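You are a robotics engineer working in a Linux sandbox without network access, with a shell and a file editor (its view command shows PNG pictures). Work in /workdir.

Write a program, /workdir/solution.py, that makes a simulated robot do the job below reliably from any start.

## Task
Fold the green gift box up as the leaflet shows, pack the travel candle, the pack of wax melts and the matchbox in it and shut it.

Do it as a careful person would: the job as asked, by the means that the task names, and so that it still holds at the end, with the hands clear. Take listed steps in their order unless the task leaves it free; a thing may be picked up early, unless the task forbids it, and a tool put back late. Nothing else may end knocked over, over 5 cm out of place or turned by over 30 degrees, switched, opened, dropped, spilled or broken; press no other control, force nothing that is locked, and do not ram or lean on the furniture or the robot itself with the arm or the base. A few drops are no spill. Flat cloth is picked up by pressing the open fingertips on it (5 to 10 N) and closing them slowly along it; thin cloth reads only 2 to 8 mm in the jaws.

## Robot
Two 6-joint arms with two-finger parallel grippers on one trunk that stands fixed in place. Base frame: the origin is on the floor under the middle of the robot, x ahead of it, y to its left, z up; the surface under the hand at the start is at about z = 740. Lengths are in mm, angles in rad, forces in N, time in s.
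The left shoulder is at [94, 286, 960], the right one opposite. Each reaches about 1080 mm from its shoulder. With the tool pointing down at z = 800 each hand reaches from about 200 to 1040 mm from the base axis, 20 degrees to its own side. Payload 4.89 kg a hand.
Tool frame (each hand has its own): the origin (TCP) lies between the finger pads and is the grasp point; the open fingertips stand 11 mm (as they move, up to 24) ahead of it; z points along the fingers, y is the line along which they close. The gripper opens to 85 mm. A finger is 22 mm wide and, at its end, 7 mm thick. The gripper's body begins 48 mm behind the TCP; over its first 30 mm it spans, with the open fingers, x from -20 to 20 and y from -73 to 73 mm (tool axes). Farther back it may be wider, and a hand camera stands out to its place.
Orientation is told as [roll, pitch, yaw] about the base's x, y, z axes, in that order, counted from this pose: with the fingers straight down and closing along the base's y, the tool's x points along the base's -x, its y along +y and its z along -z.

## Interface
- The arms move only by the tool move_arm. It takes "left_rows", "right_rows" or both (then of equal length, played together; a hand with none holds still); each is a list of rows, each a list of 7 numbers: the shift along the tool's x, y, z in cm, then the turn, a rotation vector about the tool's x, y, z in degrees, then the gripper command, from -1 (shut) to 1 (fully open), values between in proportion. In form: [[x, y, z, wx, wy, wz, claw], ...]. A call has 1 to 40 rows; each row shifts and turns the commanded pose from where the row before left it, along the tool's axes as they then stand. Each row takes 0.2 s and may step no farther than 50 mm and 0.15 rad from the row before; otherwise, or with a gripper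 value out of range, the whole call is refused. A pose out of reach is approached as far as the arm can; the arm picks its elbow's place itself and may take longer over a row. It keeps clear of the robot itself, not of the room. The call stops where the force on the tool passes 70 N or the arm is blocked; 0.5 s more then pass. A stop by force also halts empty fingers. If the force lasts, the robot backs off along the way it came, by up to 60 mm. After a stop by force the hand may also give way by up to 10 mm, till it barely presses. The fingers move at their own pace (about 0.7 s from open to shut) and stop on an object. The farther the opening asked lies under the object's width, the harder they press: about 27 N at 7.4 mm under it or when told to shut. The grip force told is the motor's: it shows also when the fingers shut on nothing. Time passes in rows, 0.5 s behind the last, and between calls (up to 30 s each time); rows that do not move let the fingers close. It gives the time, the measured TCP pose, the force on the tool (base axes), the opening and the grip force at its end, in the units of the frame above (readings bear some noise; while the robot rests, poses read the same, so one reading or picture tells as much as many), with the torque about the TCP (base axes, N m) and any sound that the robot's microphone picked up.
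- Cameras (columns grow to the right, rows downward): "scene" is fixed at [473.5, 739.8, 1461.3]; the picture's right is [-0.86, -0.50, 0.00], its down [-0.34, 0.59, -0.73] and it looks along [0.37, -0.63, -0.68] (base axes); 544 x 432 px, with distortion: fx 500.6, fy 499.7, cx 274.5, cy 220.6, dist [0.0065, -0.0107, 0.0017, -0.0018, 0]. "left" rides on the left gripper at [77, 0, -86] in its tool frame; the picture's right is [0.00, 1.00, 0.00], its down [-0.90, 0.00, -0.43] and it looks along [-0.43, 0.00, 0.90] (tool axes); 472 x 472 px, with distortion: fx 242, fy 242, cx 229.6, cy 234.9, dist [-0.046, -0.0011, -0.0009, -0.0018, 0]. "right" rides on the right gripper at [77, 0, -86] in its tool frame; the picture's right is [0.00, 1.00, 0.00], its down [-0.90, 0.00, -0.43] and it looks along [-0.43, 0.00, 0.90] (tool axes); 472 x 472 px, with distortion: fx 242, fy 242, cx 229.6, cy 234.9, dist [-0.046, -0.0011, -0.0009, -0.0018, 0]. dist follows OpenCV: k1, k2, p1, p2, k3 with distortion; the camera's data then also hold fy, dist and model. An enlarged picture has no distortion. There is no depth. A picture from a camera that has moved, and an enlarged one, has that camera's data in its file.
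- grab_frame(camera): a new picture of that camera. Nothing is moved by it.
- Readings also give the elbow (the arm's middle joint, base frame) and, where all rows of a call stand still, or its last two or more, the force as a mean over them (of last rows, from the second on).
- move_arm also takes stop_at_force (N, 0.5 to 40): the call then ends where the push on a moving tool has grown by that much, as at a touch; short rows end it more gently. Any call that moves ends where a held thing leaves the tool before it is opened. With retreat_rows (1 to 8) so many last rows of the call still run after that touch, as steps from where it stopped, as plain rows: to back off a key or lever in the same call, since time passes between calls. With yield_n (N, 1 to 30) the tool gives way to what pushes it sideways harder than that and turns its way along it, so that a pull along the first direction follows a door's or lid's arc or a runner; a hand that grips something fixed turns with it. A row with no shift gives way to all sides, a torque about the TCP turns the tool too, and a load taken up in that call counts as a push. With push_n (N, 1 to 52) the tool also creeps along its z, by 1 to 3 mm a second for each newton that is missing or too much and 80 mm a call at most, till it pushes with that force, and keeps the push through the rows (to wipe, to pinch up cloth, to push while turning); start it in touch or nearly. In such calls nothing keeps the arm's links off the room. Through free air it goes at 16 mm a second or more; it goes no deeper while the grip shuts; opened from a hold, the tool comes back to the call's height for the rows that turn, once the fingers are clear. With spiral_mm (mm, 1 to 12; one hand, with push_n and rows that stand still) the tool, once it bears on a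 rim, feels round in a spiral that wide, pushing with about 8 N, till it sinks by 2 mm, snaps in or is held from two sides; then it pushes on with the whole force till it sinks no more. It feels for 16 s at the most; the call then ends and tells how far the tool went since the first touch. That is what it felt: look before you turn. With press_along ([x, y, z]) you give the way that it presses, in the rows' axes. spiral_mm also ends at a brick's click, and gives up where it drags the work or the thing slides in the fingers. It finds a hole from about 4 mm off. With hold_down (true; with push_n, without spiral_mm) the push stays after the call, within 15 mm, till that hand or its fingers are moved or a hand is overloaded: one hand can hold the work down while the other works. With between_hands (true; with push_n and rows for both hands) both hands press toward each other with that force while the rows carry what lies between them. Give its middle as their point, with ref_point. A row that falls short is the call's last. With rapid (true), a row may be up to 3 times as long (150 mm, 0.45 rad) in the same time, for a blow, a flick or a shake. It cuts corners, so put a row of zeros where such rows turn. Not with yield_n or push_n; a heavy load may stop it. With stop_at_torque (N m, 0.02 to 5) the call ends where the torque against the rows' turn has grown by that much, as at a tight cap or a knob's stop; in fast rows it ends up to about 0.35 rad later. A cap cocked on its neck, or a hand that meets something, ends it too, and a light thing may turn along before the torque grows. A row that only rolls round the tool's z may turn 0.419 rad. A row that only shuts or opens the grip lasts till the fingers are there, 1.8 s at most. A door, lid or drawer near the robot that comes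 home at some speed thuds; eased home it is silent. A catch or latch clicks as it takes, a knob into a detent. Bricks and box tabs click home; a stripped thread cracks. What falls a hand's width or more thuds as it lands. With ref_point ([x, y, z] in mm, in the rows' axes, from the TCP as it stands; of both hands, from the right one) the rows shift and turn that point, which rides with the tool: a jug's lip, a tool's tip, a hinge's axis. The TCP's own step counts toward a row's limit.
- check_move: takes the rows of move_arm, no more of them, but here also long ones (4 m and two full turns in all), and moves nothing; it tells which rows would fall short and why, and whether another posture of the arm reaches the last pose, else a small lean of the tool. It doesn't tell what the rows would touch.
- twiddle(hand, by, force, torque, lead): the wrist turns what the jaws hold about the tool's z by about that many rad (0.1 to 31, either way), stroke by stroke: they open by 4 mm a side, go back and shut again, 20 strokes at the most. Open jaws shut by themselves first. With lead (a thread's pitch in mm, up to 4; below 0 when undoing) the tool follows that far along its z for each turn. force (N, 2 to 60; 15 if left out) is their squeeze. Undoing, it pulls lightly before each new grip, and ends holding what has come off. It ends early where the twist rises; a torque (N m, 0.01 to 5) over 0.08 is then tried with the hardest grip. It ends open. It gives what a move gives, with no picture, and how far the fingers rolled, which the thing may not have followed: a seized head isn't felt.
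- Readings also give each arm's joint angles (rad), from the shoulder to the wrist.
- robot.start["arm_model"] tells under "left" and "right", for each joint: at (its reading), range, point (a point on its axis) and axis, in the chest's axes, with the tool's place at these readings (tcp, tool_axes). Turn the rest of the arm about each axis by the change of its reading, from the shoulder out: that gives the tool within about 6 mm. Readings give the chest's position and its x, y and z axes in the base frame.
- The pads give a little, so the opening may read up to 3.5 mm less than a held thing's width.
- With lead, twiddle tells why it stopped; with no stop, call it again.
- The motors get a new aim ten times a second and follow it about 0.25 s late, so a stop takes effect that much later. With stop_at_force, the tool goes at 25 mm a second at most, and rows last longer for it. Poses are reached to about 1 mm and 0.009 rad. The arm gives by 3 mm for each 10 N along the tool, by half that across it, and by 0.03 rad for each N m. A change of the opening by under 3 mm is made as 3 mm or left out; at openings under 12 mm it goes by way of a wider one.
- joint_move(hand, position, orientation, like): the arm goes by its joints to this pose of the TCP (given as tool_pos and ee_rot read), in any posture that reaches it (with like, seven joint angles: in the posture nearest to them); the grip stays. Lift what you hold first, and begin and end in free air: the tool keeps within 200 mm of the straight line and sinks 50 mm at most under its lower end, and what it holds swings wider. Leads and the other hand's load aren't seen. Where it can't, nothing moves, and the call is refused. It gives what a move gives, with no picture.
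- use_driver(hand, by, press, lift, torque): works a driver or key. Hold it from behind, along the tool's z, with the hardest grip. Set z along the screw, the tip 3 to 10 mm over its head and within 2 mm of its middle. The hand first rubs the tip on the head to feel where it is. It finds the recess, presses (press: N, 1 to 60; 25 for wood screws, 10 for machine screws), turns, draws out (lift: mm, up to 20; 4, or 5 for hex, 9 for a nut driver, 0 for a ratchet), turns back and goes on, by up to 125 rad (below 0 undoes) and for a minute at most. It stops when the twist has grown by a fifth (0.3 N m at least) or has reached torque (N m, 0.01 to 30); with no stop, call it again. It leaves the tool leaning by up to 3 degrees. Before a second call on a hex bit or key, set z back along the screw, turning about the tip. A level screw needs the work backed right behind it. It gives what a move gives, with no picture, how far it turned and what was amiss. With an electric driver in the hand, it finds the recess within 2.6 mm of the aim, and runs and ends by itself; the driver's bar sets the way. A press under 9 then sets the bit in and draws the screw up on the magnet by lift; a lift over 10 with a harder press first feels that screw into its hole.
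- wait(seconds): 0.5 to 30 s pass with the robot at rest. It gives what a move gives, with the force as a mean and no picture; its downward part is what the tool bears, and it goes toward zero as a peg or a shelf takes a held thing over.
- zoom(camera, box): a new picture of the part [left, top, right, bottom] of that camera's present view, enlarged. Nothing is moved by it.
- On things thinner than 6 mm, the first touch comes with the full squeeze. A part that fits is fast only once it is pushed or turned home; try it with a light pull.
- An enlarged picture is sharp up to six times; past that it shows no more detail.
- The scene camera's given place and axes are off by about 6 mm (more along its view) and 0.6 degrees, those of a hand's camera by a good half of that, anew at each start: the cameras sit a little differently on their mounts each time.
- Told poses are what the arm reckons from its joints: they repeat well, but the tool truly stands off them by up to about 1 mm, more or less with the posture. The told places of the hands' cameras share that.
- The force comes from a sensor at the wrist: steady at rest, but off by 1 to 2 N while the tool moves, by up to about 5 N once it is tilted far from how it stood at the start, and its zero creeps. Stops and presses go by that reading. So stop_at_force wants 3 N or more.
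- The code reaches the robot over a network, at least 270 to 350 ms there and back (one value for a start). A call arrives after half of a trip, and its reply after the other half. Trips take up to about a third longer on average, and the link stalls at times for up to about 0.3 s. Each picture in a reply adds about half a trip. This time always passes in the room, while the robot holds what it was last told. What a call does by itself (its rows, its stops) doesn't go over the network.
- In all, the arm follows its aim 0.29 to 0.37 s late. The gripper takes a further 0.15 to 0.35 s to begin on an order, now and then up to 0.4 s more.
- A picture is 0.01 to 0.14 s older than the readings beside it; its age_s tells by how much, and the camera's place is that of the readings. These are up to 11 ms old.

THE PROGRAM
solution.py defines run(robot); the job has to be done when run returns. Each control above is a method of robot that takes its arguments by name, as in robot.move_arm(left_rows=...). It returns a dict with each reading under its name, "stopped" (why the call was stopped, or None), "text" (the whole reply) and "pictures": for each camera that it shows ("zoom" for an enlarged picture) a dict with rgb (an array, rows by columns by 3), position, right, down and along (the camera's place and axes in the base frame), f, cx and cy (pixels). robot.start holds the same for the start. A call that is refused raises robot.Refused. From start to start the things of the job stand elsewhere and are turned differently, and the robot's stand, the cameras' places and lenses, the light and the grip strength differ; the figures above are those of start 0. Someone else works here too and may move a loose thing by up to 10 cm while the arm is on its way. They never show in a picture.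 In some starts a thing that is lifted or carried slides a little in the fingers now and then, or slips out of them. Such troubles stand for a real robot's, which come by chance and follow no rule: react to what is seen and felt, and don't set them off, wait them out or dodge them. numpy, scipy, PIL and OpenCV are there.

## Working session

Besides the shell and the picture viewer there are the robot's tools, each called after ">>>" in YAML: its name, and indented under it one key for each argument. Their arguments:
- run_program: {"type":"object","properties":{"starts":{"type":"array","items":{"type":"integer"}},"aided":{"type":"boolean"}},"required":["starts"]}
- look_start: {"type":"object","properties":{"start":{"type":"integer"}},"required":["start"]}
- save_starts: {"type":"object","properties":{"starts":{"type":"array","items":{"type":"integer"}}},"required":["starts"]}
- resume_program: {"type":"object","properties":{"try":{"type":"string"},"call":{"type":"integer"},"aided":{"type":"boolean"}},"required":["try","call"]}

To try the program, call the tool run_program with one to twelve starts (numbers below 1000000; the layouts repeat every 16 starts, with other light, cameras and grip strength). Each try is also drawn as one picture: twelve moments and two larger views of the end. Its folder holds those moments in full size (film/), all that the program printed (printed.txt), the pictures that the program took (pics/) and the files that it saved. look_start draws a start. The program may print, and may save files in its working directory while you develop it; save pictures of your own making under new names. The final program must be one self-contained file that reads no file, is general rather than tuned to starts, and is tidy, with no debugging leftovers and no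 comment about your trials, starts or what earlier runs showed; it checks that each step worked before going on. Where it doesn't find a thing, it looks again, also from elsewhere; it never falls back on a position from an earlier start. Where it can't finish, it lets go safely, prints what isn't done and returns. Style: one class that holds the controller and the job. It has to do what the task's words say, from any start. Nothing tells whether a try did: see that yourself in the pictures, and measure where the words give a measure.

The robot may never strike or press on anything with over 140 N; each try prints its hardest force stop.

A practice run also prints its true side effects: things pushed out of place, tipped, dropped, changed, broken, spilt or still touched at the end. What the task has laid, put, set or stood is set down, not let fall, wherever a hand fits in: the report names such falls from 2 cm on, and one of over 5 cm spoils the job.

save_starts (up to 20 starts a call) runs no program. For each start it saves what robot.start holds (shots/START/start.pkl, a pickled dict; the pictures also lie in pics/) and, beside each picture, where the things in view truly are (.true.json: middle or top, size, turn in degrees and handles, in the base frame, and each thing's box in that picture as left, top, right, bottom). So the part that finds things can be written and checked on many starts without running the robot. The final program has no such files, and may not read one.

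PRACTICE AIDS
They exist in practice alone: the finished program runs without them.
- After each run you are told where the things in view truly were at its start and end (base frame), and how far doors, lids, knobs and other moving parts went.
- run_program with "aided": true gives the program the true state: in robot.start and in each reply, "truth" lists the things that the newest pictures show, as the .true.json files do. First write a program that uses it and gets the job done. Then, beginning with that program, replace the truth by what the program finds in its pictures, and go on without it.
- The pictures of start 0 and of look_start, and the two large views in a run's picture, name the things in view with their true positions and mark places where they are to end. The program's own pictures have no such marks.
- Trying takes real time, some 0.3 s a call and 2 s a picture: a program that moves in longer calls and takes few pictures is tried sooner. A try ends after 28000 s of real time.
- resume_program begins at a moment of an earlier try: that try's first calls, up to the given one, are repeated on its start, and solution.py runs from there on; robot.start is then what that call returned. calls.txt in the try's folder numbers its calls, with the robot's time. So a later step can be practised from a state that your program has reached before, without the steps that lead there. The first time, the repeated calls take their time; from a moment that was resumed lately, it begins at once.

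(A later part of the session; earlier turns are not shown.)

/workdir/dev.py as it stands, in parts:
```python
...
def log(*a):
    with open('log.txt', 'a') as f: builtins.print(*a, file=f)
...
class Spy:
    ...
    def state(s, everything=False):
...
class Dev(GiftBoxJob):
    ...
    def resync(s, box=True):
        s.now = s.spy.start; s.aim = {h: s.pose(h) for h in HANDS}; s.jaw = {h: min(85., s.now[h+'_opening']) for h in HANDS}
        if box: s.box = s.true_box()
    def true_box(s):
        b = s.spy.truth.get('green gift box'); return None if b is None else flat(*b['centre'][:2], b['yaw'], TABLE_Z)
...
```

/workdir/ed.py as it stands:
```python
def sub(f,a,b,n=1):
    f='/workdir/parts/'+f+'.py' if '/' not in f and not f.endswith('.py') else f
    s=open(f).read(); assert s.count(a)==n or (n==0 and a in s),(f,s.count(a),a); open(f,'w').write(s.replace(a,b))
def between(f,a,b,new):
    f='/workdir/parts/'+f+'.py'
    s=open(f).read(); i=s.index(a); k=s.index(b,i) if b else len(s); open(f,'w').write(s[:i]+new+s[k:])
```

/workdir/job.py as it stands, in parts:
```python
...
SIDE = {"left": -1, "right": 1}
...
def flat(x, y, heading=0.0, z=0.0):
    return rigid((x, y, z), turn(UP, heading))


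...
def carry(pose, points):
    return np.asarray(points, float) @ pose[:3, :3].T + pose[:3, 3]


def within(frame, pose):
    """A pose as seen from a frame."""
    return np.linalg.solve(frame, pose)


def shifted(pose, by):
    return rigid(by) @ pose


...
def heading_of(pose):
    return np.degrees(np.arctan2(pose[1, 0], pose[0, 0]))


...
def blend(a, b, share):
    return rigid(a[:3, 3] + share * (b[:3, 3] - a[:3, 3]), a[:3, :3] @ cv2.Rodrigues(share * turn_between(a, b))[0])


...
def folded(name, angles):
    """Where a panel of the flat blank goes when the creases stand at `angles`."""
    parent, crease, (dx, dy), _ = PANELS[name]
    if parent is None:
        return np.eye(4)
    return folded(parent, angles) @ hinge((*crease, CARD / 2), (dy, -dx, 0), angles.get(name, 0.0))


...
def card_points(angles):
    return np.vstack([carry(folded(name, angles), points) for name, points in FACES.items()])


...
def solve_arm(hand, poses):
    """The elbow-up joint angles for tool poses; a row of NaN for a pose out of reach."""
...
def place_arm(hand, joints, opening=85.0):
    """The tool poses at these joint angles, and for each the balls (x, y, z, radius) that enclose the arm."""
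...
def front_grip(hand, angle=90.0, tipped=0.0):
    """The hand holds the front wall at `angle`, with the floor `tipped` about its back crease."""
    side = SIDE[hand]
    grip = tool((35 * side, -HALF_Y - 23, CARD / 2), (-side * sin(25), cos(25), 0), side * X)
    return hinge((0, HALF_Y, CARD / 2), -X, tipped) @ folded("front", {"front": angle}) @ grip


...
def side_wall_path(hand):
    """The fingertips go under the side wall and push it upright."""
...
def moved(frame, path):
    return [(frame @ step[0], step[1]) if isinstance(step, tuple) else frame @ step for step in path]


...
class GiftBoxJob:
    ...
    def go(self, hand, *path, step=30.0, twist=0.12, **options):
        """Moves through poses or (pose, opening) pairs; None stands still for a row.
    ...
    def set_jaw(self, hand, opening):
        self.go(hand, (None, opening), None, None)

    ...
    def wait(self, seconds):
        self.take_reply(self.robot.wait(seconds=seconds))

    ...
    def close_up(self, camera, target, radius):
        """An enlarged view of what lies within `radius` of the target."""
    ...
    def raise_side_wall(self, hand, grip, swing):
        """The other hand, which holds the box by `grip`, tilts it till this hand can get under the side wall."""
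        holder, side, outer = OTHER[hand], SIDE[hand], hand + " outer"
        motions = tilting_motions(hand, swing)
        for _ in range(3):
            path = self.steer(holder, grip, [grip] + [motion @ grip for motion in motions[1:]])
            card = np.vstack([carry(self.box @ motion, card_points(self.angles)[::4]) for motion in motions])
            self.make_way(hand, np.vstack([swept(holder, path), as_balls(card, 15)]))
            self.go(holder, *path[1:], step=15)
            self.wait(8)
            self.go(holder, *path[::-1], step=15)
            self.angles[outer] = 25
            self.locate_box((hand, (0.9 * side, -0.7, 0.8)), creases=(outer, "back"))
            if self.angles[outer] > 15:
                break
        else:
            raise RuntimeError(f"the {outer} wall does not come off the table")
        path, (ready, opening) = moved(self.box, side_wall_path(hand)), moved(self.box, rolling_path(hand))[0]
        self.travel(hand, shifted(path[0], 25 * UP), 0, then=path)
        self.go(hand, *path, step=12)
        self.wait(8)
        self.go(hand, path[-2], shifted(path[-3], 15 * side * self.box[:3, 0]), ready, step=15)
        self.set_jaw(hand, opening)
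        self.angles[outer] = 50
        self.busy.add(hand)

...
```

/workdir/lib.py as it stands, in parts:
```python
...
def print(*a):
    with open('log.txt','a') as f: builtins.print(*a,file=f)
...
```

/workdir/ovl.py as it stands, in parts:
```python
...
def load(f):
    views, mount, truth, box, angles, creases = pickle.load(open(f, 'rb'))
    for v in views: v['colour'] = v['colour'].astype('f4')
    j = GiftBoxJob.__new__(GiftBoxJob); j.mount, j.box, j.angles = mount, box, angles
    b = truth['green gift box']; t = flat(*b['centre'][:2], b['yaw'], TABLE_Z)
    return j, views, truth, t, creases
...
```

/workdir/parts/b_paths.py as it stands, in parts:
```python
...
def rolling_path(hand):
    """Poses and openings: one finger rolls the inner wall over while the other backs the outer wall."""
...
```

```bash
cd /workdir && sed -n '/=== 4/,$p' runs/045_start120/log.txt | cut -c1-180
```

```text
=== 4 raise the side walls and roll the inner walls in: call 133 t=457
[136] raise_side_wall<fold_side_walls L Ro=54 box@720,132,817,-104,55
[138] raise_side_wall<fold_side_walls L Ro=27 box@730,170,741,-105,0
   fit[141] 2v q=1.02 err 0.4,-1.4,-0.3 Ro 29/27 B 65/65
[143] raise_side_wall<fold_side_walls R F=[ -6.5 -23.6  23.3] Rbe=100 Rfe=149 Ri=-140 Ro=92 Rt=88 box@732,180,741,-104,0
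    right off by [ 1.2 -8.6 11. ] 1.7deg
[145] raise_side_wall<fold_side_walls R Rbe=95 Rfe=93 Ri=-81 Ro=50 Rt=43 box@730,171,742,-105,0
[146] set_jaw<raise_side_wall R Ri=-70 Ro=56 Rt=48
[147] set_jaw<withdraw L F=85
   fit[151] 2v q=0.95 err -0.9,-0.5,-0.4 B 65/65 F 86/85 Ro 44/56
[154] set_jaw<grip_card L o=2.0/32N Lbe=90
[155] fold_side_walls<_run_code L B=88
[156] roll_inner_wall<fold_side_walls R Ri=16 Ro=88 Rt=72 box@728,174,741,-106,0
[157] roll_inner_wall<fold_side_walls R Rbe=92 Rfe=90 Ri=62 Rt=83
[158] roll_inner_wall<fold_side_walls R Ri=68 Rt=87
[159] roll_inner_wall<fold_side_walls R Ri=74
[160] roll_inner_wall<fold_side_walls R Ri=78
[161] roll_inner_wall<fold_side_walls R Ri=83
[162] roll_inner_wall<fold_side_walls R STOP in row 3 (right hand): the held thing left the tool; t Ri=104 Rt=76
[165] set_jaw<roll_inner_wall R o=6.4/38N 
[170] set_jaw<grip_card R o=6.4/39N 
[174] slide_to<fold_side_walls R box@726,169,741,-70,0
[176] raise_side_wall<fold_side_walls R box@713,207,816,-70,54
[178] raise_side_wall<fold_side_walls R box@727,169,741,-70,0
   fit[181] 2v q=0.93 err 0.6,-2.9,-0.2 Lo 27/nan B 88/88
[183] raise_side_wall<fold_side_walls L Lo=90
[185] raise_side_wall<fold_side_walls L Lo=50
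[187] roll_inner_wall<fold_side_walls L Lbe=99 Li=10 Lo=91 Lt=76
[188] roll_inner_wall<fold_side_walls L STOP in row 17 (left hand): the held thing left the tool; t Lbe=94 Li=51 Lt=93
[190] roll_inner_wall<fold_side_walls L Li=61
[191] roll_inner_wall<fold_side_walls L Lfe=92 Li=64 Lt=95
[192] roll_inner_wall<fold_side_walls L Li=68
[193] roll_inner_wall<fold_side_walls L Lbe=91 Li=77 Lt=90
[194] roll_inner_wall<fold_side_walls L Li=95 Lt=78
[195] roll_inner_wall<fold_side_walls L Lt=83
[196] set_jaw<roll_inner_wall L o=6.4/39N 
[200] slide_to<fold_side_walls R box@688,128,741,-105,0
=== 5 lock the side walls: call 202 t=661
   fit[207] 2v q=0.81 err 1.0,-2.2,-0.1 LID -4/-0 Lt 90/84 Rt 90/76
[210] press<press_rim L F=[-2.5 -0.2  9. ] !heard: click, click Li=90 Lt=89
[214] press<press_rim R F=[1.3 0.7 7.7] !heard: click, click Ri=91 Rt=89
[216] make_way<travel L F=89
   fit[219] 2v q=0.88 err 0.4,-1.9,-0.2 LID -1/-0 Lt 90/89 Rt 90/89
=== 6 pack the things: call 219 t=694
   spot[222] True candle [-1.7 -2.2]
[225] set_jaw<take L o=56.0/18N 
[226] take<pack L candle@1010,398,788,-24,0
[228] travel<pack L candle@649,119,843,-39,0
[229] pack<pack_things L candle@683,110,815,-39,0
[230] set_down<pack L o=56.0/18N candle@695,107,763,-39,0
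[231] set_down<pack L o=56.0/18N STOP in row 7 (left hand): the force on the tool changed by candle@695,107,755,-39,0
[234] pack<pack_things L candle@689,81,755,-45,0
   fit[239] 2v q=0.83 err 2.5,-1.5,0.0 LID -1/-0
   spot[239] True candle [-3.6 -0.5]
   spot[241] True melts [-0.1  0.3] 0
[244] set_jaw<take R o=39.6/11N 
[245] take<pack R melts@800,-167,784,-12,0
[247] travel<pack R melts@659,160,840,-15,0
[248] pack<pack_things R melts@693,150,812,-15,0
[249] set_down<pack R o=39.6/11N melts@697,150,759,-15,0
[250] set_down<pack R o=39.6/11N STOP in row 8 (right hand): the force on the tool changed b melts@697,150,751,-15,0
[253] pack<pack_things R melts@704,174,751,-16,0
   fit[258] 2v q=0.85 err 1.6,-0.9,-0.1 LID -1/-0
   spot[258] True melts [0.1 0.3] -0
   spot[260] True matchbox [-0.2  0.8] 0
[263] set_jaw<take R o=36.0/18N 
[264] take<pack R matchbox@537,-113,783,18,0
[265] travel<pack R matchbox@654,139,839,-15,0
[266] pack<pack_things R matchbox@674,134,812,-15,0
[267] set_down<pack R o=36.0/18N matchbox@674,134,758,-15,0
[268] set_down<pack R o=36.0/18N STOP in row 4 (right hand): the force on the tool changed b 
[269] set_jaw<pack R matchbox@674,134,750,-15,0
   fit[273] 2v q=0.85 err 1.2,-1.0,-0.1 LID -1/-0
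   spot[273] True matchbox [-0.  -0.5] -0
=== 7 fold the lid's wings: call 273 t=818
[276] set_jaw<grip_card L o=6.8/39N 
[278] sweep<fold_wings R Rw=155
[280] sweep<fold_wings R Rw=91
   fit[284] 2v q=0.83 err 0.8,-2.2,0.9 Rw 94/nan LID -5/-2 TUCK 9/nan
[287] set_jaw<grip_card R o=6.8/39N box@687,125,741,-105,0 matchbox@673,131,751,-14,0 candle@689,77,755,-43,0
[291] sweep<fold_wings L Lw=154
[293] sweep<fold_wings L Lw=91
   fit[297] 2v q=0.87 err 1.1,-2.7,-0.2 Lw 91/nan LID -4/-1 TUCK 7/nan
=== 8 fold the tuck flap: call 297 t=909
[300] set_jaw<fold_tuck L LID=-5 TUCK=5
[301] fold_tuck<_run_code L B=85 LID=-15 TUCK=79
[303] fold_tuck<_run_code L B=91 LID=5 TUCK=49 melts@701,176,754,-15,1
[304] set_jaw<withdraw L LID=0 TUCK=46 melts@702,175,751,-16,0
   fit[308] 2v q=0.95 err 1.6,-0.1,0.5 LID 2/0 TUCK 44/45
[311] set_jaw<fold_tuck L TUCK=41
[312] fold_tuck<_run_code L B=85 LID=-21 TUCK=89
[314] fold_tuck<_run_code L B=91 LID=3 TUCK=52
[315] set_jaw<withdraw L LID=-2
   fit[319] 2v q=0.96 err 1.5,-0.9,0.2 LID -1/-2 TUCK 51/52
=== 9 shut the lid: call 319 t=990
[324] shut_lid<_run_code R STOP in row 5 (right hand): the force on the tool changed b 
[325] press<shut_lid R F=[-5.4  1.  18.7] 
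[327] shut_lid<_run_code L LID=57 TUCK=117
[328] shut_lid<_run_code L LID=86 TUCK=94
[329] press<shut_lid L LID=91 TUCK=89
   fit[334] 2v q=0.95 err -0.1,-1.4,0.4 LID 90/91 TUCK 90/89
```

```bash
cd /workdir && head -3 runs/045_start117/log.txt | cut -c1-200; grep -h "^table" runs/045_start1*/log.txt | cut -c1-220; sed -n '/=== 2/,/=== 5/p' runs/045_start117/log.txt | cut -c1-200 | head -48; grep -h -A1 -E "fit.* [RL]o [0-9]+/[0-9nan]+ B" runs/04[35]_*/log.txt | grep -v "^--" | cut -c1-110 | paste - - | awk '{$1="";print}' | cut -c1-190
```

```text
=== 0 find the blank and the things: call 0 t=0
[1] travel<look L box@749,281,741,-94,0 matchbox@705,-183,748,72,0 melts@716,-69,749,-159,0 candle@907,508,753,93,0
   spot[5] True candle [-7.  -5.3] melts [-6.5  2.1] 0 matchbox [-4.4  6.4] 1
table -89.7 d=592 ends [-626.6  577. ] clutter 1473 blank (-27,133,10) (-27,26,-0) (3,0,-7) (-27,105,-10) (-27,105,-10) (-27,105,25) (-27,105,-0) right left 0
table -90.2 d=585 ends [-544.   680.7] clutter 1450 blank (63,182,-36) (56,26,0) (56,0,-15) (56,105,-10) (56,105,-10) (56,105,25) (56,105,0) right left 0
table -90.1 d=640 ends [-587.4  628.5] clutter 1263 blank (-14,128,-12) (13,26,0) (-17,-20,-15) (-17,105,0) (-17,105,0) (-17,105,0) (13,105,0) left left 65
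table -89.8 d=637 ends [-469.9  729.7] clutter 1421 blank (171,139,131) (160,26,-0) (160,-20,-7) (160,105,-0) (190,105,25) (190,105,-0) (190,105,-0) left left 0
table -90.4 d=583 ends [-633.6  595. ] clutter 1291 blank (-22,159,-4) (-4,26,0) (-4,0,-15) (-4,105,-15) (-4,105,-15) (-4,105,40) (-4,105,0) right left 0
table -135.1 d=289 ends [-505.4  706. ] clutter 1246 blank (184,102,-15) (215,26,-0) (305,0,38) (215,105,30) (215,105,30) (215,105,65) (275,105,30) right left 0
table -89.9 d=592 ends [-448.   772.1] clutter 1341 blank (221,138,23) (212,26,0) (212,0,0) (212,105,0) (212,105,0) (212,105,5) (212,105,5) right left 0
table -90.0 d=591 ends [-720.5  482.5] clutter 1510 blank (-180,158,17) (-181,26,0) (-151,0,-7) (-181,105,-10) (-181,105,-10) (-181,105,25) (-181,105,0) right left 0
table -134.7 d=592 ends [-687.1  549.2] clutter 956 blank (-155,208,52) (-387,26,-0) (-267,-0,52) (-117,105,30) (-237,68,20) (-207,78,20) (-177,90,35) right right 30
table -90.1 d=584 ends [-509.  691.] clutter 1415 blank (49,167,57) (61,26,-0) (61,0,-8) (61,105,-10) (61,105,-10) (61,105,20) (61,105,-0) right left 0
=== 2 raise the front and back walls: call 52 t=110
[54] slide_to<raise_walls R box@587,259,741,-105,1
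   fit[57] 2v q=1.01 err 0.5,-1.0,0.3
[60] press<pin L F=[-5.7 -1.9 19. ] 
[61] raise_walls<_run_code R F=[3.6 3.2 6.4] B=138 F=-16 box@678,236,777,-105,138
[63] raise_walls<_run_code R B=78 F=11 box@629,249,795,-105,79
[64] withdraw<raise_walls L B=82 F=8 box@627,250,795,-105,82
[67] slide_to<raise_walls R B=96 F=-6 box@717,253,794,-106,97
[68] raise_walls<_run_code R B=66 F=90 box@690,260,741,-106,0
[69] raise_walls<_run_code R STOP in row 4 (right hand): the force on the tool changed b 
   fit[75] 3v q=1.03 err 0.2,-0.6,0.0 B 67/66
[76] raise_walls<_run_code R F=[-16.3  12.1   6.3] !the right wrist leant on something, up to 37 N / hardest press of base, trunk or arm so far: 37 N B=57 F=138 box@692,263,745,-107,4
    right off by [1.2 3.9 8.4] 1.7deg
[77] wait<raise_walls !the right wrist leant on something, up to 37 N / hardest press of base, trunk or arm so far: 37 N B=45 F=142 Lfe=-5 Rfe=-5 box@690,260,741,-106,0
[78] raise_walls<_run_code R !hardest press of base, trunk or arm so far: 37 N B=59 F=90 Lfe=-1 Rfe=-1
=== 3 fold the ears in: call 78 t=217
[79] travel<sweep L !hardest press of base, trunk or arm so far: 37 N 
[80] sweep<fold_ears L !hardest press of base, trunk or arm so far: 37 N B=65 Lbe=159
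[81] wait<sweep !hardest press of base, trunk or arm so far: 37 N 
[82] sweep<fold_ears L !hardest press of base, trunk or arm so far: 37 N Lbe=95
[83] sweep<fold_ears L !hardest press of base, trunk or arm so far: 37 N 
[84] travel<sweep L !hardest press of base, trunk or arm so far: 37 N 
[85] travel<sweep L !hardest press of base, trunk or arm so far: 37 N 
[86] sweep<fold_ears L !hardest press of base, trunk or arm so far: 37 N Lfe=157
[87] wait<sweep !hardest press of base, trunk or arm so far: 37 N 
[88] sweep<fold_ears L !hardest press of base, trunk or arm so far: 37 N Lfe=94
[89] sweep<fold_ears L !hardest press of base, trunk or arm so far: 37 N 
[90] travel<look L !hardest press of base, trunk or arm so far: 37 N 
   fit[92] 2v q=1.05 err 0.1,-0.8,-0.2 B 66/65 Lw 2/nan Lbe 94/95 Lfe 92/94
[93] travel<grip_card L !hardest press of base, trunk or arm so far: 37 N 
[94] grip_card<hold L !hardest press of base, trunk or arm so far: 37 N 
[95] set_jaw<grip_card L o=1.9/16N !hardest press of base, trunk or arm so far: 37 N 
[96] set_jaw<withdraw R !hardest press of base, trunk or arm so far: 37 N 
[97] withdraw<fold_ears R !hardest press of base, trunk or arm so far: 37 N 
[98] travel<sweep R !hardest press of base, trunk or arm so far: 37 N 
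[99] sweep<fold_ears R !hardest press of base, trunk or arm so far: 37 N Rbe=162
[100] wait<sweep !hardest press of base, trunk or arm so far: 37 N 
[101] sweep<fold_ears R !hardest press of base, trunk or arm so far: 37 N Rbe=96
[102] sweep<fold_ears R !hardest press of base, trunk or arm so far: 37 N 
[103] travel<sweep R !hardest press of base, trunk or arm so far: 37 N 
[104] travel<sweep R !hardest press of base, trunk or arm so far: 37 N 
[105] sweep<fold_ears R !hardest press of base, trunk or arm so far: 37 N Rfe=155
[106] wait<sweep !hardest press of base, trunk or arm so far: 37 N 
[107] sweep<fold_ears R !hardest press of base, trunk or arm so far: 37 N Rfe=93
[108] sweep<fold_ears R !hardest press of base, trunk or arm so far: 37 N 
[109] travel<look R !hardest press of base, trunk or arm so far: 37 N 
   fit[111] 2v q=0.96 err 0.9,0.8,-0.6 B 65/64 Rw -1/nan Rbe 90/96 Rfe 90/93
=== 4 raise the side walls and roll the inner walls in: call 111 t=351
 2v q=0.98 err -1.2,0.0,-0.4 Ro 29/28 B 63/65 LID 3/-0 [130] raise_side_wall<fold_side_walls R Ro=90
 2v q=1.08 err 0.2,0.0,-0.6 Lo 28/nan B 88/88 LID -0/-0 [169] raise_side_wall<fold_side_walls L Lo=88
 2v q=0.98 err -1.0,-0.3,0.5 Lo 28/27 B 64/65 LID 1/-0 [108] raise_side_wall<fold_side_walls L Lo=89
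 2v q=0.97 err -1.4,-0.7,-0.2 Ro 28/nan B 87/88 LID 1/-1 [145] raise_side_wall<fold_side_walls R Ro=90
 2v q=0.98 err -0.2,-0.1,-0.2 Ro 29/nan B 65/66 LID 1/-0 [129] raise_side_wall<fold_side_walls R Ro=89
 2v q=0.96 err 1.6,-0.6,-0.1 Lo 27/nan B 85/87 LID 2/-1 [166] raise_side_wall<fold_side_walls L Lo=90
 2v q=1.01 err -0.1,0.1,-0.5 Lo 28/27 B 65/66 LID 1/-0 [146] raise_side_wall<fold_side_walls L Lo=89
 2v q=1.02 err -0.7,0.2,0.4 Ro 28/nan B 88/89 LID 1/-1 [183] raise_side_wall<fold_side_walls R Ro=90
 2v q=0.93 err -1.0,0.1,-0.1 Ro 29/27 B 62/65 LID 2/-1 [140] raise_side_wall<fold_side_walls R Ro=90
 2v q=0.99 err -0.8,0.6,0.2 Ro 29/28 B 61/63 LID 3/-0 [129] raise_side_wall<fold_side_walls R Ro=90
 2v q=1.03 err 0.3,0.1,0.2 Ro 28/27 B 63/66 LID 2/-0 [119] raise_side_wall<fold_side_walls R Ro=89
 2v q=1.05 err 1.1,-0.9,-0.3 Lo 27/nan B 86/88 LID 2/-0 [156] raise_side_wall<fold_side_walls L Lo=90
 2v q=1.01 err -0.3,-0.0,0.5 Lo 28/nan B 67/67 LID -1/-0 [153] raise_side_wall<fold_side_walls L Lo=90
 2v q=0.97 err 0.3,-0.1,0.2 Ro 30/28 B 66/66 [127] raise_side_wall<fold_side_walls R Ro=90
 2v q=0.86 err -0.7,-0.2,0.5 Lo 27/nan B 88/88 [167] raise_side_wall<fold_side_walls L Lo=88
 2v q=0.97 err 1.2,1.0,0.1 Ro 29/27 B 66/66 [137] raise_side_wall<fold_side_walls R Ro=89
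 2v q=0.97 err 1.4,-0.7,-0.5 Lo 28/nan B 88/88 [177] raise_side_wall<fold_side_walls L Lo=90
 2v q=1.01 err -0.3,0.1,0.2 Lo 25/nan B 66/66 [128] raise_side_wall<fold_side_walls L Lo=89
 2v q=1.05 err 0.9,-1.1,0.2 Ro 28/nan B 87/87 [173] raise_side_wall<fold_side_walls R Ro=89
 2v q=0.97 err -0.3,1.0,0.6 Lo 28/27 B 66/66 [141] raise_side_wall<fold_side_walls L Lo=89
 2v q=1.01 err -0.3,0.4,-0.5 Ro 29/nan B 88/87 [181] raise_side_wall<fold_side_walls R Ro=90
 2v q=0.99 err 1.4,0.0,-0.1 Ro 28/27 B 65/65 [120] travel<raise_side_wall R !hardest press of base, trunk or arm so far: 37 N
 2v q=0.97 err -1.0,-0.7,0.3 Lo 28/nan B 87/87 [159] travel<raise_side_wall L !hardest press of base, trunk or arm so far: 37 N
 2v q=1.02 err 0.4,-1.4,-0.3 Ro 29/27 B 65/65 [143] raise_side_wall<fold_side_walls R F=[ -6.5 -23.6 23.3] Rbe=100 Rfe=149 Ri=-140 Ro=92 Rt=88 box@732,180,
 2v q=0.93 err 0.6,-2.9,-0.2 Lo 27/nan B 88/88 [183] raise_side_wall<fold_side_walls L Lo=90
 2v q=1.05 err 0.5,0.8,-0.1 Ro 29/nan B 67/67 [128] raise_side_wall<fold_side_walls R Ro=88
 2v q=1.03 err 0.4,0.4,-0.0 Lo 27/nan B 87/87 [168] raise_side_wall<fold_side_walls L Lo=90
 2v q=0.99 err -0.8,0.3,-0.1 Ro 29/28 B 65/65 [129] raise_side_wall<fold_side_walls R Ro=90
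 2v q=1.27 err -2.0,-2.2,-0.4 Lo 28/nan B 88/88 [168] raise_side_wall<fold_side_walls L Lo=87
 2v q=1.03 err 0.6,0.3,0.0 Ro 28/27 B 66/66 [159] raise_side_wall<fold_side_walls R Ro=89
 2v q=0.91 err 1.6,0.4,-0.5 Lo 28/nan B 87/87 [200] raise_side_wall<fold_side_walls L Lo=90
 2v q=0.96 err 0.3,-0.5,0.1 Ro 28/28 B 64/64 [125] raise_side_wall<fold_side_walls R Ro=88
 2v q=0.97 err 1.2,-1.6,-0.7 Lo 28/nan B 87/87 [164] raise_side_wall<fold_side_walls L Lo=90
```

```bash
cd /workdir && cat > solution.py <<'E'
import sys; sys.path.insert(0,'/workdir')
from dev import *
def run(robot):
    j = Dev(robot, resume='045_start120:4'); j.resync(box=False); j.spy.n=142
    j.box = j.true_box() @ flat(0.4,-1.4,-0.3); j.jaw['left']=0; j.jaw['right']=0
    path = moved(j.box, side_wall_path('right'))
    for k,p in enumerate(path):
        j.go('right', p, step=12)
        j.close_up('scene', carry(j.box,(130,0,60)), 140)
        log(k, j.spy.state(True))
E
sed -n 140,144p runs/045_start120/calls.txt
```

```text
140 483.9 s zoom
141 484.5 s zoom
142 488.2 s move_arm
143 494.4 s move_arm
144 503.3 s wait
```

>>> resume_program:
  try: "045_start120"
  call: 142
  aided: true

```text
start 120: the program ran to its end; ended at 507 s after 16 calls; force stops 0; side effects: gift box front is still touched; gift box right side is still touched; picture: runs/046_start120/film.png
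truly, at the start (base frame, mm): green gift box middle [754.0, 198.0, 741.0], turned -150.0 degrees; travel candle middle [1022.0, 209.0, 753.0], turned -24.0 degrees; green gift box inside top [756.0, 195.0, 742.0], turned -150.0 degrees; pack of wax melts middle [800.0, -167.0, 749.0], turned -13.0 degrees; matchbox middle [623.0, -9.0, 748.0], turned 17.0 degrees; green gift box right front ear middle [616.0, 213.0, 741.0], turned to -0.0 degrees (shut 90.0, open 0.0); green gift box front wall middle [712.0, 270.0, 741.0], turned to 0.0 degrees (shut 90.0, open 0.0); green gift box right outer wall middle [649.0, 138.0, 741.0], turned to -0.0 degrees (shut 90.0, open 0.0); green gift box right wall top middle [621.0, 121.0, 741.0], turned to 0.0 degrees (shut 90.0, open 0.0); green gift box right inner wall middle [594.0, 105.0, 741.0], turned to 0.0 degrees (shut 90.0, open 0.0); green gift box left front ear middle [809.0, 325.0, 741.0], turned to -0.0 degrees (shut 90.0, open 0.0); green gift box right lid wing middle [747.0, 1.0, 741.0], turned to 0.0 degrees (shut 90.0, open 0.0); green gift box right back ear middle [698.0, 71.0, 741.0], turned to 0.0 degrees (shut 90.0, open 0.0); green gift box left outer wall middle [858.0, 259.0, 741.0], turned to -0.0 degrees (shut 90.0, open 0.0); green gift box back wall middle [796.0, 126.0, 741.0], turned to -0.0 degrees (shut 90.0, open 0.0); green gift box left wall top middle [886.0, 275.0, 741.0], turned to 0.0 degrees (shut 90.0, open 0.0)
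truly, at the end (base frame, mm): green gift box middle [730.0, 171.0, 741.0], turned -105.0 degrees; travel candle middle [1010.0, 400.0, 753.0], turned -24.0 degrees; green gift box inside top [734.0, 170.0, 742.0], turned -105.0 degrees; pack of wax melts middle [800.0, -167.0, 749.0], turned -13.0 degrees; matchbox middle [537.0, -113.0, 748.0], turned 18.0 degrees; green gift box right wall top middle [706.0, 83.0, 803.0], turned to 1.2 degrees (shut 90.0, open 0.0); green gift box right outer wall middle [707.0, 83.0, 771.0], turned to 89.3 degrees (shut 90.0, open 0.0); green gift box right front ear middle [678.0, 94.0, 769.0], turned to 91.9 degrees (shut 90.0, open 0.0); green gift box front wall middle [678.0, 185.0, 771.0], turned to 89.9 degrees (shut 90.0, open 0.0); green gift box right inner wall middle [707.0, 83.0, 835.0], turned to 1.2 degrees (shut 90.0, open 0.0); green gift box left front ear middle [723.0, 262.0, 769.0], turned to 94.3 degrees (shut 90.0, open 0.0); green gift box right back ear middle [750.0, 76.0, 777.0], turned to 94.2 degrees (shut 90.0, open 0.0); green gift box left outer wall middle [761.0, 288.0, 741.0], turned to 0.0 degrees (shut 90.0, open 0.0); green gift box left back ear middle [795.0, 243.0, 777.0], turned to 96.0 degrees (shut 90.0, open 0.0); green gift box right lid wing middle [802.0, 43.0, 844.0], turned to -0.7 degrees (shut 90.0, open 0.0); green gift box back wall middle [794.0, 154.0, 768.0], turned to 64.9 degrees (shut 90.0, open 0.0)
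truly, parts that move: green gift box right front ear turns from 90 (shut) to 0 (open) degrees: -0 at the start, -4.3 to 155.1 on the way, 91.9 at the end; green gift box front wall turns from 90 (shut) to 0 (open) degrees: 0 at the start, -16.3 to 141.5 on the way, 89.9 at the end; green gift box right outer wall turns from 90 (shut) to 0 (open) degrees: -0 at the start, -0.5 to 89.6 on the way, 89.3 at the end; green gift box right wall top turns from 90 (shut) to 0 (open) degrees: 0 at the start, 0 to 4 on the way, 1.2 at the end; green gift box right inner wall turns from 90 (shut) to 0 (open) degrees: 0 at the start, 0 to 5.2 on the way, 1.2 at the end; green gift box left front ear turns from 90 (shut) to 0 (open) degrees: -0 at the start, -4.3 to 157.7 on the way, 94.3 at the end; green gift box right lid wing turns from 90 (shut) to 0 (open) degrees: 0 at the start, -0.8 to 0.1 on the way, -0.7 at the end; green gift box right back ear turns from 90 (shut) to 0 (open) degrees: 0 at the start, 0 to 161.1 on the way, 94.2 at the end
```

```bash
cd /workdir && ./sheet 8 zoom; cat runs/046_start120/log.txt | cut -c1-150
```

```text
[143] _run_code<_run_module_as_main R B=65 F=90 Lbe=96 Lfe=94 Rfe=92 Ro=27 box@730,170,741,-105,0 matchbox@537,-113,748,18,0 melts@800,-167,749,-13,0 
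0 B=65 F=90 Lbe=96 Lfe=94 Rfe=92 Ro=27 Rt=1
[145] _run_code<_run_module_as_main R Rbe=94
1 B=65 F=90 Lbe=96 Lfe=94 Rbe=94 Rfe=92 Ro=27 Rt=1
[147] _run_code<_run_module_as_main R Ro=33
2 B=65 F=90 Lbe=96 Lfe=94 Rbe=94 Rfe=92 Ro=33 Rt=1
[149] _run_code<_run_module_as_main R Ri=3 Ro=51 Rt=4
3 B=65 F=90 Lbe=96 Lfe=94 Rbe=94 Rfe=92 Ri=3 Ro=51 Rt=4
[151] _run_code<_run_module_as_main R Ro=58
4 B=65 F=90 Lbe=96 Lfe=94 Rbe=94 Rfe=92 Ri=3 Ro=58 Rt=4
[153] _run_code<_run_module_as_main R F=[ -9.4 -11.3  28.5] Ro=64 Rt=0
    right off by [-0.  -3.8 13.4] 1.4deg
5 B=65 F=90 Lbe=96 Lfe=94 Rbe=94 Rfe=92 Ri=5 Ro=64
[155] _run_code<_run_module_as_main R Ri=1 Ro=78
6 B=65 F=90 Lbe=96 Lfe=94 Rbe=94 Rfe=92 Ri=1 Ro=77 Rt=1
[157] _run_code<_run_module_as_main R Ro=90
7 B=65 F=90 Lbe=96 Lfe=94 Rbe=94 Rfe=92 Ri=1 Ro=89 Rt=1
```

View /tmp/a.png

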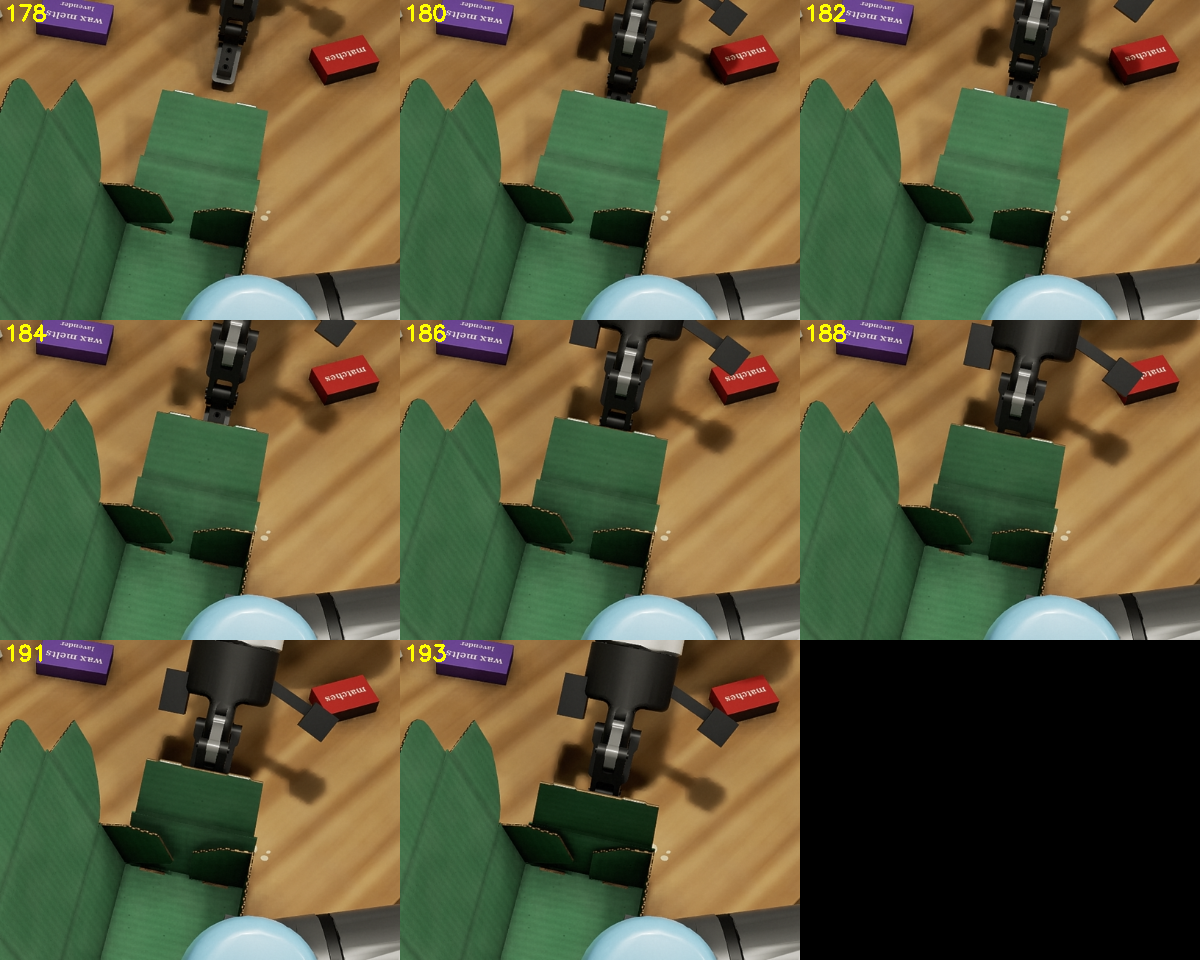

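```bash
cd /workdir && cat ed.py && python3 - <<'E'
from ed import *
between('b_paths','''    """The fingertips go under the side wall and push it upright."""''','''        angles = {hand + " outer": outer, hand + " rim": curl, hand + " inner": curl}
        panel = folded(hand + (" inner"''','''    """The fingertips go under the side wall and push it upright. They slide down it only once it is steep, or its
    edge would catch under the finger's knuckle."""
    side, path = SIDE[hand], []
    for outer, curl, spot in [(12, 0, 262), (12, 0, 200), (30, 2, 200), (48, 4, 200), (64, 8, 197), (76, 8, 184), (83, 3, 162),
                              (88, 0, 142), (91, 0, 134)]:
''')
E
sed -n '/^def side_wall_path/,/^def rolling/p' parts/b_paths.py; ./build
cat > solution.py <<'E'
import sys; sys.path.insert(0,'/workdir')
from dev import *
def run(robot):
    j = Dev(robot, resume='045_start120:4'); j.resync(box=False); j.spy.n=142
    j.box = j.true_box() @ flat(0.4,-1.4,-0.3); j.jaw['left']=0; j.jaw['right']=0
    path = moved(j.box, side_wall_path('right'))
    j.go('right',*path[:3],step=12)
    for k,(a,b) in enumerate(zip(path[2:],path[3:])):
        for s in (0.5,1):
            j.go('right', blend(a,b,s), step=12)
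            log(k+2+s, np.array(j.now['right_ft_force']), [j.spy.truth[n]['now'] for n in ('Ro','Rt','Ri')])
    j.wait(8)
    ready, opening = moved(j.box, rolling_path('right'))[0]
    for p in (path[-2], shifted(path[-3], 25*j.box[:3,0]), blend(shifted(path[-3], 25*j.box[:3,0]),ready,.5),ready):
        j.go('right',p,step=15); log('back',np.array(j.now['right_ft_force']), [j.spy.truth[n]['now'] for n in ('Ro','Rt','Ri')])
    j.set_jaw('right',opening); log('open',np.array(j.now['right_ft_force']), [j.spy.truth[n]['now'] for n in ('Ro','Rt','Ri')])
E
```

```text
def sub(f,a,b,n=1):
    f='/workdir/parts/'+f+'.py' if '/' not in f and not f.endswith('.py') else f
    s=open(f).read(); assert s.count(a)==n or (n==0 and a in s),(f,s.count(a),a); open(f,'w').write(s.replace(a,b))
def between(f,a,b,new):
    f='/workdir/parts/'+f+'.py'
    s=open(f).read(); i=s.index(a); k=s.index(b,i) if b else len(s); open(f,'w').write(s[:i]+new+s[k:])
def side_wall_path(hand):
    """The fingertips go under the side wall and push it upright. They slide down it only once it is steep, or its
    edge would catch under the finger's knuckle."""
    side, path = SIDE[hand], []
    for outer, curl, spot in [(12, 0, 262), (12, 0, 200), (30, 2, 200), (48, 4, 200), (64, 8, 197), (76, 8, 184), (83, 3, 162),
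                              (88, 0, 142), (91, 0, 134)]:
        angles = {hand + " outer": outer, hand + " rim": curl, hand + " inner": curl}
        panel = folded(hand + (" inner" if spot > 155 else " outer"), angles)
        path.append(touching(panel, (side * spot, 0), (-side * sin(48), 0, -cos(48)), -Y))
    path[0][2, 3] = path[1][2, 3] = path[1][2, 3] + 3
    return path


def rolling_path(hand):
```

>>> resume_program:
  try: "045_start120"
  call: 142
  aided: true

```text
start 120: the program ran to its end; ended at 525 s after 19 calls; force stops 0; side effects: gift box front is still touched; picture: runs/047_start120/film.png
truly, at the start (base frame, mm): green gift box middle [754.0, 198.0, 741.0], turned -150.0 degrees; travel candle middle [1022.0, 209.0, 753.0], turned -24.0 degrees; green gift box inside top [756.0, 195.0, 742.0], turned -150.0 degrees; pack of wax melts middle [800.0, -167.0, 749.0], turned -13.0 degrees; matchbox middle [623.0, -9.0, 748.0], turned 17.0 degrees; green gift box right front ear middle [616.0, 213.0, 741.0], turned to -0.0 degrees (shut 90.0, open 0.0); green gift box front wall middle [712.0, 270.0, 741.0], turned to 0.0 degrees (shut 90.0, open 0.0); green gift box right outer wall middle [649.0, 138.0, 741.0], turned to -0.0 degrees (shut 90.0, open 0.0); green gift box right wall top middle [621.0, 121.0, 741.0], turned to 0.0 degrees (shut 90.0, open 0.0); green gift box right inner wall middle [594.0, 105.0, 741.0], turned to 0.0 degrees (shut 90.0, open 0.0); green gift box left front ear middle [809.0, 325.0, 741.0], turned to -0.0 degrees (shut 90.0, open 0.0); green gift box right lid wing middle [747.0, 1.0, 741.0], turned to 0.0 degrees (shut 90.0, open 0.0); green gift box right back ear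 middle [698.0, 71.0, 741.0], turned to 0.0 degrees (shut 90.0, open 0.0); green gift box left outer wall middle [858.0, 259.0, 741.0], turned to -0.0 degrees (shut 90.0, open 0.0); green gift box back wall middle [796.0, 126.0, 741.0], turned to -0.0 degrees (shut 90.0, open 0.0); green gift box left wall top middle [886.0, 275.0, 741.0], turned to 0.0 degrees (shut 90.0, open 0.0)
truly, at the end (base frame, mm): green gift box middle [730.0, 170.0, 741.0], turned -105.0 degrees; travel candle middle [1010.0, 400.0, 753.0], turned -24.0 degrees; green gift box inside top [734.0, 169.0, 742.0], turned -105.0 degrees; pack of wax melts middle [800.0, -167.0, 749.0], turned -13.0 degrees; matchbox middle [537.0, -113.0, 748.0], turned 18.0 degrees; green gift box front wall middle [678.0, 184.0, 771.0], turned to 89.9 degrees (shut 90.0, open 0.0); green gift box left front ear middle [723.0, 262.0, 769.0], turned to 94.3 degrees (shut 90.0, open 0.0); green gift box right inner wall middle [690.0, 25.0, 814.0], turned to 1.0 degrees (shut 90.0, open 0.0); green gift box right wall top middle [695.0, 44.0, 789.0], turned to 1.1 degrees (shut 90.0, open 0.0); green gift box right outer wall middle [701.0, 64.0, 764.0], turned to 49.8 degrees (shut 90.0, open 0.0); green gift box left outer wall middle [761.0, 287.0, 741.0], turned to 0.1 degrees (shut 90.0, open 0.0); green gift box left back ear middle [795.0, 242.0, 777.0], turned to 96.0 degrees (shut 90.0, open 0.0); green gift box right front ear middle [678.0, 94.0, 769.0], turned to 91.9 degrees (shut 90.0, open 0.0); green gift box back wall middle [794.0, 153.0, 768.0], turned to 64.8 degrees (shut 90.0, open 0.0); green gift box left wall top middle [770.0, 318.0, 741.0], turned to -0.0 degrees (shut 90.0, open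 0.0); green gift box right back ear middle [750.0, 75.0, 777.0], turned to 94.2 degrees (shut 90.0, open 0.0)
truly, parts that move: green gift box right front ear turns from 90 (shut) to 0 (open) degrees: -0 at the start, -0 to 91.9 on the way, 91.9 at the end; green gift box front wall turns from 90 (shut) to 0 (open) degrees: 0 at the start, 0 to 89.9 on the way, 89.9 at the end; green gift box right outer wall turns from 90 (shut) to 0 (open) degrees: -0 at the start, -0 to 90 on the way, 49.8 at the end; green gift box right wall top turns from 90 (shut) to 0 (open) degrees: 0 at the start, 0 to 5 on the way, 1.1 at the end; green gift box right inner wall turns from 90 (shut) to 0 (open) degrees: 0 at the start, 0 to 4.4 on the way, 1 at the end; green gift box left front ear turns from 90 (shut) to 0 (open) degrees: -0 at the start, -0 to 94.3 on the way, 94.3 at the end; green gift box right lid wing turns from 90 (shut) to 0 (open) degrees: 0 at the start, -0.7 to 0 on the way, -0.7 at the end; green gift box right back ear turns from 90 (shut) to 0 (open) degrees: 0 at the start, 0 to 94.2 on the way, 94.2 at the end
```

```bash
cd /workdir && grep -v '^\[' runs/047_start120/log.txt | cut -c1-150
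```

```text
2.5 [-2.1  1.1  1.7] [39.8, 2.0, 1.8]
3 [-2.2  1.4  1.1] [48.2, 3.4, 3.0]
3.5 [-2.4  1.   1.6] [56.2, 4.7, 4.2]
4 [-1.8  0.7  1.7] [66.2, 4.8, 4.2]
4.5 [-2.4  0.5  1.1] [71.7, 5.0, 4.4]
5 [-1.9  0.3  2.3] [78.0, 4.9, 4.3]
5.5 [-2.   1.   2.5] [79.9, 4.2, 3.6]
6 [-2.4  0.7  2.6] [82.2, 2.7, 2.0]
6.5 [-2.1  0.6  2. ] [84.5, 1.7, 1.3]
7 [-2.1  0.3  2.6] [86.7, 1.2, 1.2]
7.5 [-2.   0.4  2.1] [88.3, 1.2, 1.1]
8 [-2.1  0.3  2. ] [90.0, 1.2, 1.1]
back [-1.7  0.4  1.1] [87.0, 1.1, 1.1]
back [-2.4  0.8  1.5] [65.3, 1.1, 1.0]
back [-1.8  1.4  1.6] [49.8, 1.1, 1.0]
back [-2.4  1.3  1.4] [49.8, 1.1, 1.0]
open [-1.8  0.7  1.3] [49.8, 1.1, 1.0]
```

```bash
cd /workdir && python3 - <<'E'
from ed import *
sub('g_fold','shifted(path[-3], 15 * side * self.box[:3, 0])','shifted(path[-3], 25 * side * self.box[:3, 0])')
E
cat > /tmp/t2.py <<'E'
import sys,pickle,glob,re; sys.path.insert(0,'/workdir')
from dev import *
for r in sorted(glob.glob('/workdir/runs/04[035]_*')):
    try: d,n,T=pickle.load(open(r+'/mark_3.pkl','rb'))
    except: continue
    h=d['holder']; box=d['box']
    jo=solve_arm(h,[box@front_grip(h,a) for a in (120,130,142)])
    b=place_arm(h,jo,0)[1]
    out=[]
    for B in (66,55,45):
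        near=carry(box,card_points({'front':142,'back':B}))
        dist=cKDTree(near).query(b[...,:3])[0]-b[...,3]
        out.append(f"B{B}: fore {dist[-1,9:17].min():.0f} w1 {dist[-1,17:21].min():.0f} w2 {dist[-1,21:24].min():.0f} w3 {dist[-1,24:30].min():.0f}")
    L=open(r+'/log.txt').read(); m=re.search(r'raise_walls.*F=1[34]\d.*',L)
    print(r[-12:],h[0],'%.0f'%heading_of(within(d['table'],box)),' | '.join(out), 'low %.0f'%((b[-1,9:24,2]-b[-1,9:24,3]).min()-740), 'leant' in m.group(0), re.findall(r'B=\d+',m.group(0)))
E
python3 /tmp/t2.py
```

```text
/040_start13 r 34 B66: fore 125 w1 41 w2 11 w3 -36 | B55: fore 142 w1 72 w2 7 w3 -17 | B45: fore 160 w1 105 w2 19 w3 6 low 118 False ['B=47']
/040_start14 r 30 B66: fore 133 w1 52 w2 11 w3 -36 | B55: fore 146 w1 81 w2 7 w3 -17 | B45: fore 161 w1 109 w2 19 w3 6 low 118 False ['B=50']
s/040_start5 r -20 B66: fore 148 w1 64 w2 11 w3 -36 | B55: fore 146 w1 79 w2 7 w3 -17 | B45: fore 150 w1 96 w2 19 w3 6 low 118 True ['B=56']
s/040_start8 r 30 B66: fore 147 w1 65 w2 11 w3 -36 | B55: fore 149 w1 83 w2 7 w3 -17 | B45: fore 156 w1 104 w2 19 w3 6 low 118 False ['B=49']
043_start100 r -11 B66: fore 146 w1 66 w2 11 w3 -36 | B55: fore 149 w1 84 w2 7 w3 -17 | B45: fore 156 w1 105 w2 19 w3 6 low 118 False ['B=49']
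043_start102 l 0 B66: fore 132 w1 50 w2 11 w3 -36 | B55: fore 145 w1 80 w2 7 w3 -17 | B45: fore 161 w1 109 w2 19 w3 6 low 118 False ['B=46']
043_start103 r -1 B66: fore 140 w1 65 w2 11 w3 -36 | B55: fore 148 w1 87 w2 7 w3 -17 | B45: fore 161 w1 109 w2 19 w3 6 low 118 False ['B=51']
043_start105 l 0 B66: fore 135 w1 55 w2 11 w3 -36 | B55: fore 147 w1 84 w2 7 w3 -17 | B45: fore 161 w1 109 w2 19 w3 6 low 118 False ['B=47']
043_start106 r 0 B66: fore 141 w1 67 w2 11 w3 -36 | B55: fore 149 w1 87 w2 7 w3 -17 | B45: fore 160 w1 108 w2 19 w3 6 low 118 False ['B=52']
043_start107 r -10 B66: fore 146 w1 66 w2 11 w3 -36 | B55: fore 149 w1 84 w2 7 w3 -17 | B45: fore 157 w1 105 w2 19 w3 6 low 118 False ['B=50']
043_start108 r -1 B66: fore 140 w1 64 w2 11 w3 -36 | B55: fore 148 w1 87 w2 7 w3 -17 | B45: fore 161 w1 109 w2 19 w3 6 low 118 False ['B=49']
043_start111 l 0 B66: fore 133 w1 52 w2 11 w3 -36 | B55: fore 146 w1 81 w2 7 w3 -17 | B45: fore 161 w1 109 w2 19 w3 6 low 118 False ['B=47']
045_start112 r -10 B66: fore 146 w1 66 w2 11 w3 -36 | B55: fore 149 w1 84 w2 7 w3 -17 | B45: fore 157 w1 105 w2 19 w3 6 low 118 False ['B=50']
045_start113 r -10 B66: fore 146 w1 65 w2 11 w3 -36 | B55: fore 149 w1 84 w2 7 w3 -17 | B45: fore 156 w1 104 w2 19 w3 6 low 118 False ['B=48']
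045_start114 l 0 B66: fore 132 w1 50 w2 11 w3 -36 | B55: fore 145 w1 79 w2 7 w3 -17 | B45: fore 161 w1 109 w2 19 w3 6 low 118 False ['B=48']
045_start115 l 0 B66: fore 134 w1 53 w2 11 w3 -36 | B55: fore 146 w1 82 w2 7 w3 -17 | B45: fore 161 w1 109 w2 19 w3 6 low 118 False ['B=47']
045_start117 r -16 B66: fore 148 w1 65 w2 11 w3 -36 | B55: fore 148 w1 81 w2 7 w3 -17 | B45: fore 153 w1 100 w2 19 w3 6 low 118 True ['B=57']
045_start120 r 30 B66: fore 146 w1 65 w2 11 w3 -36 | B55: fore 149 w1 84 w2 7 w3 -17 | B45: fore 156 w1 104 w2 19 w3 6 low 118 False ['B=48']
045_start122 r -0 B66: fore 142 w1 67 w2 11 w3 -36 | B55: fore 149 w1 86 w2 7 w3 -17 | B45: fore 160 w1 108 w2 19 w3 6 low 118 False ['B=47']
045_start123 r -10 B66: fore 146 w1 66 w2 11 w3 -36 | B55: fore 149 w1 84 w2 7 w3 -17 | B45: fore 157 w1 105 w2 19 w3 6 low 118 False ['B=47']
045_start125 r 30 B66: fore 126 w1 42 w2 11 w3 -36 | B55: fore 142 w1 73 w2 7 w3 -17 | B45: fore 160 w1 105 w2 19 w3 6 low 118 True ['B=49']
045_start127 r -11 B66: fore 146 w1 66 w2 11 w3 -36 | B55: fore 149 w1 84 w2 7 w3 -17 | B45: fore 157 w1 105 w2 19 w3 6 low 118 False ['B=47']
```

```bash
cd /workdir && cat > scan.py <<'E'
import re,sys,glob,numpy as np
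# moves of things / box in calls where no hand should have touched them
for f in sorted(sum((glob.glob(f'/workdir/runs/{p}*/log.txt') for p in sys.argv[1:]),[])):
    last={}; out=[]
    for l in open(f):
        m=re.match(r'\[(\d+)\] (\S+)',l)
        if not m: continue
        for n,v in re.findall(r'(?<!pillar )\b(candle|melts|matchbox|box)@([-\d,]+)',l):
            v=np.array(v.split(','),float); who=m.group(2)
            if n in last:
                d=np.linalg.norm(v[:2]-last[n][:2])
                own = (n=='box' and re.match(r'press<drag|slide_to|raise_walls|raise_side_wall',who)) or (n!='box' and (v[2]>757 or last[n][2]>757 or who.startswith('pack<')))
                if d>6 and not own: out.append(f"[{m.group(1)}] {who} {n} {d:.0f}mm")
            last[n]=v
    if out: print(f.split('/')[-2],' | '.join(out))
E
python3 scan.py 03[2-9] 04
```

```text
033_start8 [168] set_jaw<withdraw box 9mm | [172] set_jaw<grip_card box 6mm | [204] lock_wall<fold_side_walls box 17mm | [216] lock_wall<fold_side_walls box 26mm | [220] lock_wall<fold_side_walls box 18mm
036_start1 [217] take<pack candle 57mm
036_start3 [238] take<pack melts 61mm
036_start8 [176] lock_wall<fold_side_walls box 9mm | [181] press<lock_wall box 6mm | [185] press<lock_wall box 7mm
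040_start14 [11] take<put_aside melts 55mm | [12] take<put_aside melts 40mm
040_start5 [200] press<lock_wall box 8mm | [212] press<lock_wall box 7mm | [314] shut_lid<_run_code melts 7mm
040_start8 [11] take<put_aside candle 69mm | [12] take<put_aside candle 23mm
043_start102 [245] take<pack matchbox 80mm
045_start112 [259] take<pack box 43mm | [259] take<pack melts 32mm | [259] take<pack candle 51mm | [263] pack<pack_things box 7mm
045_start113 [237] take<pack melts 62mm | [238] take<pack melts 12mm
045_start117 [13] set_jaw<take melts 6mm | [239] take<pack matchbox 59mm | [240] take<pack matchbox 31mm
045_start122 [208] take<pack candle 60mm | [209] take<pack candle 25mm
045_start123 [262] take<pack box 48mm | [262] take<pack melts 36mm | [262] take<pack candle 47mm
```

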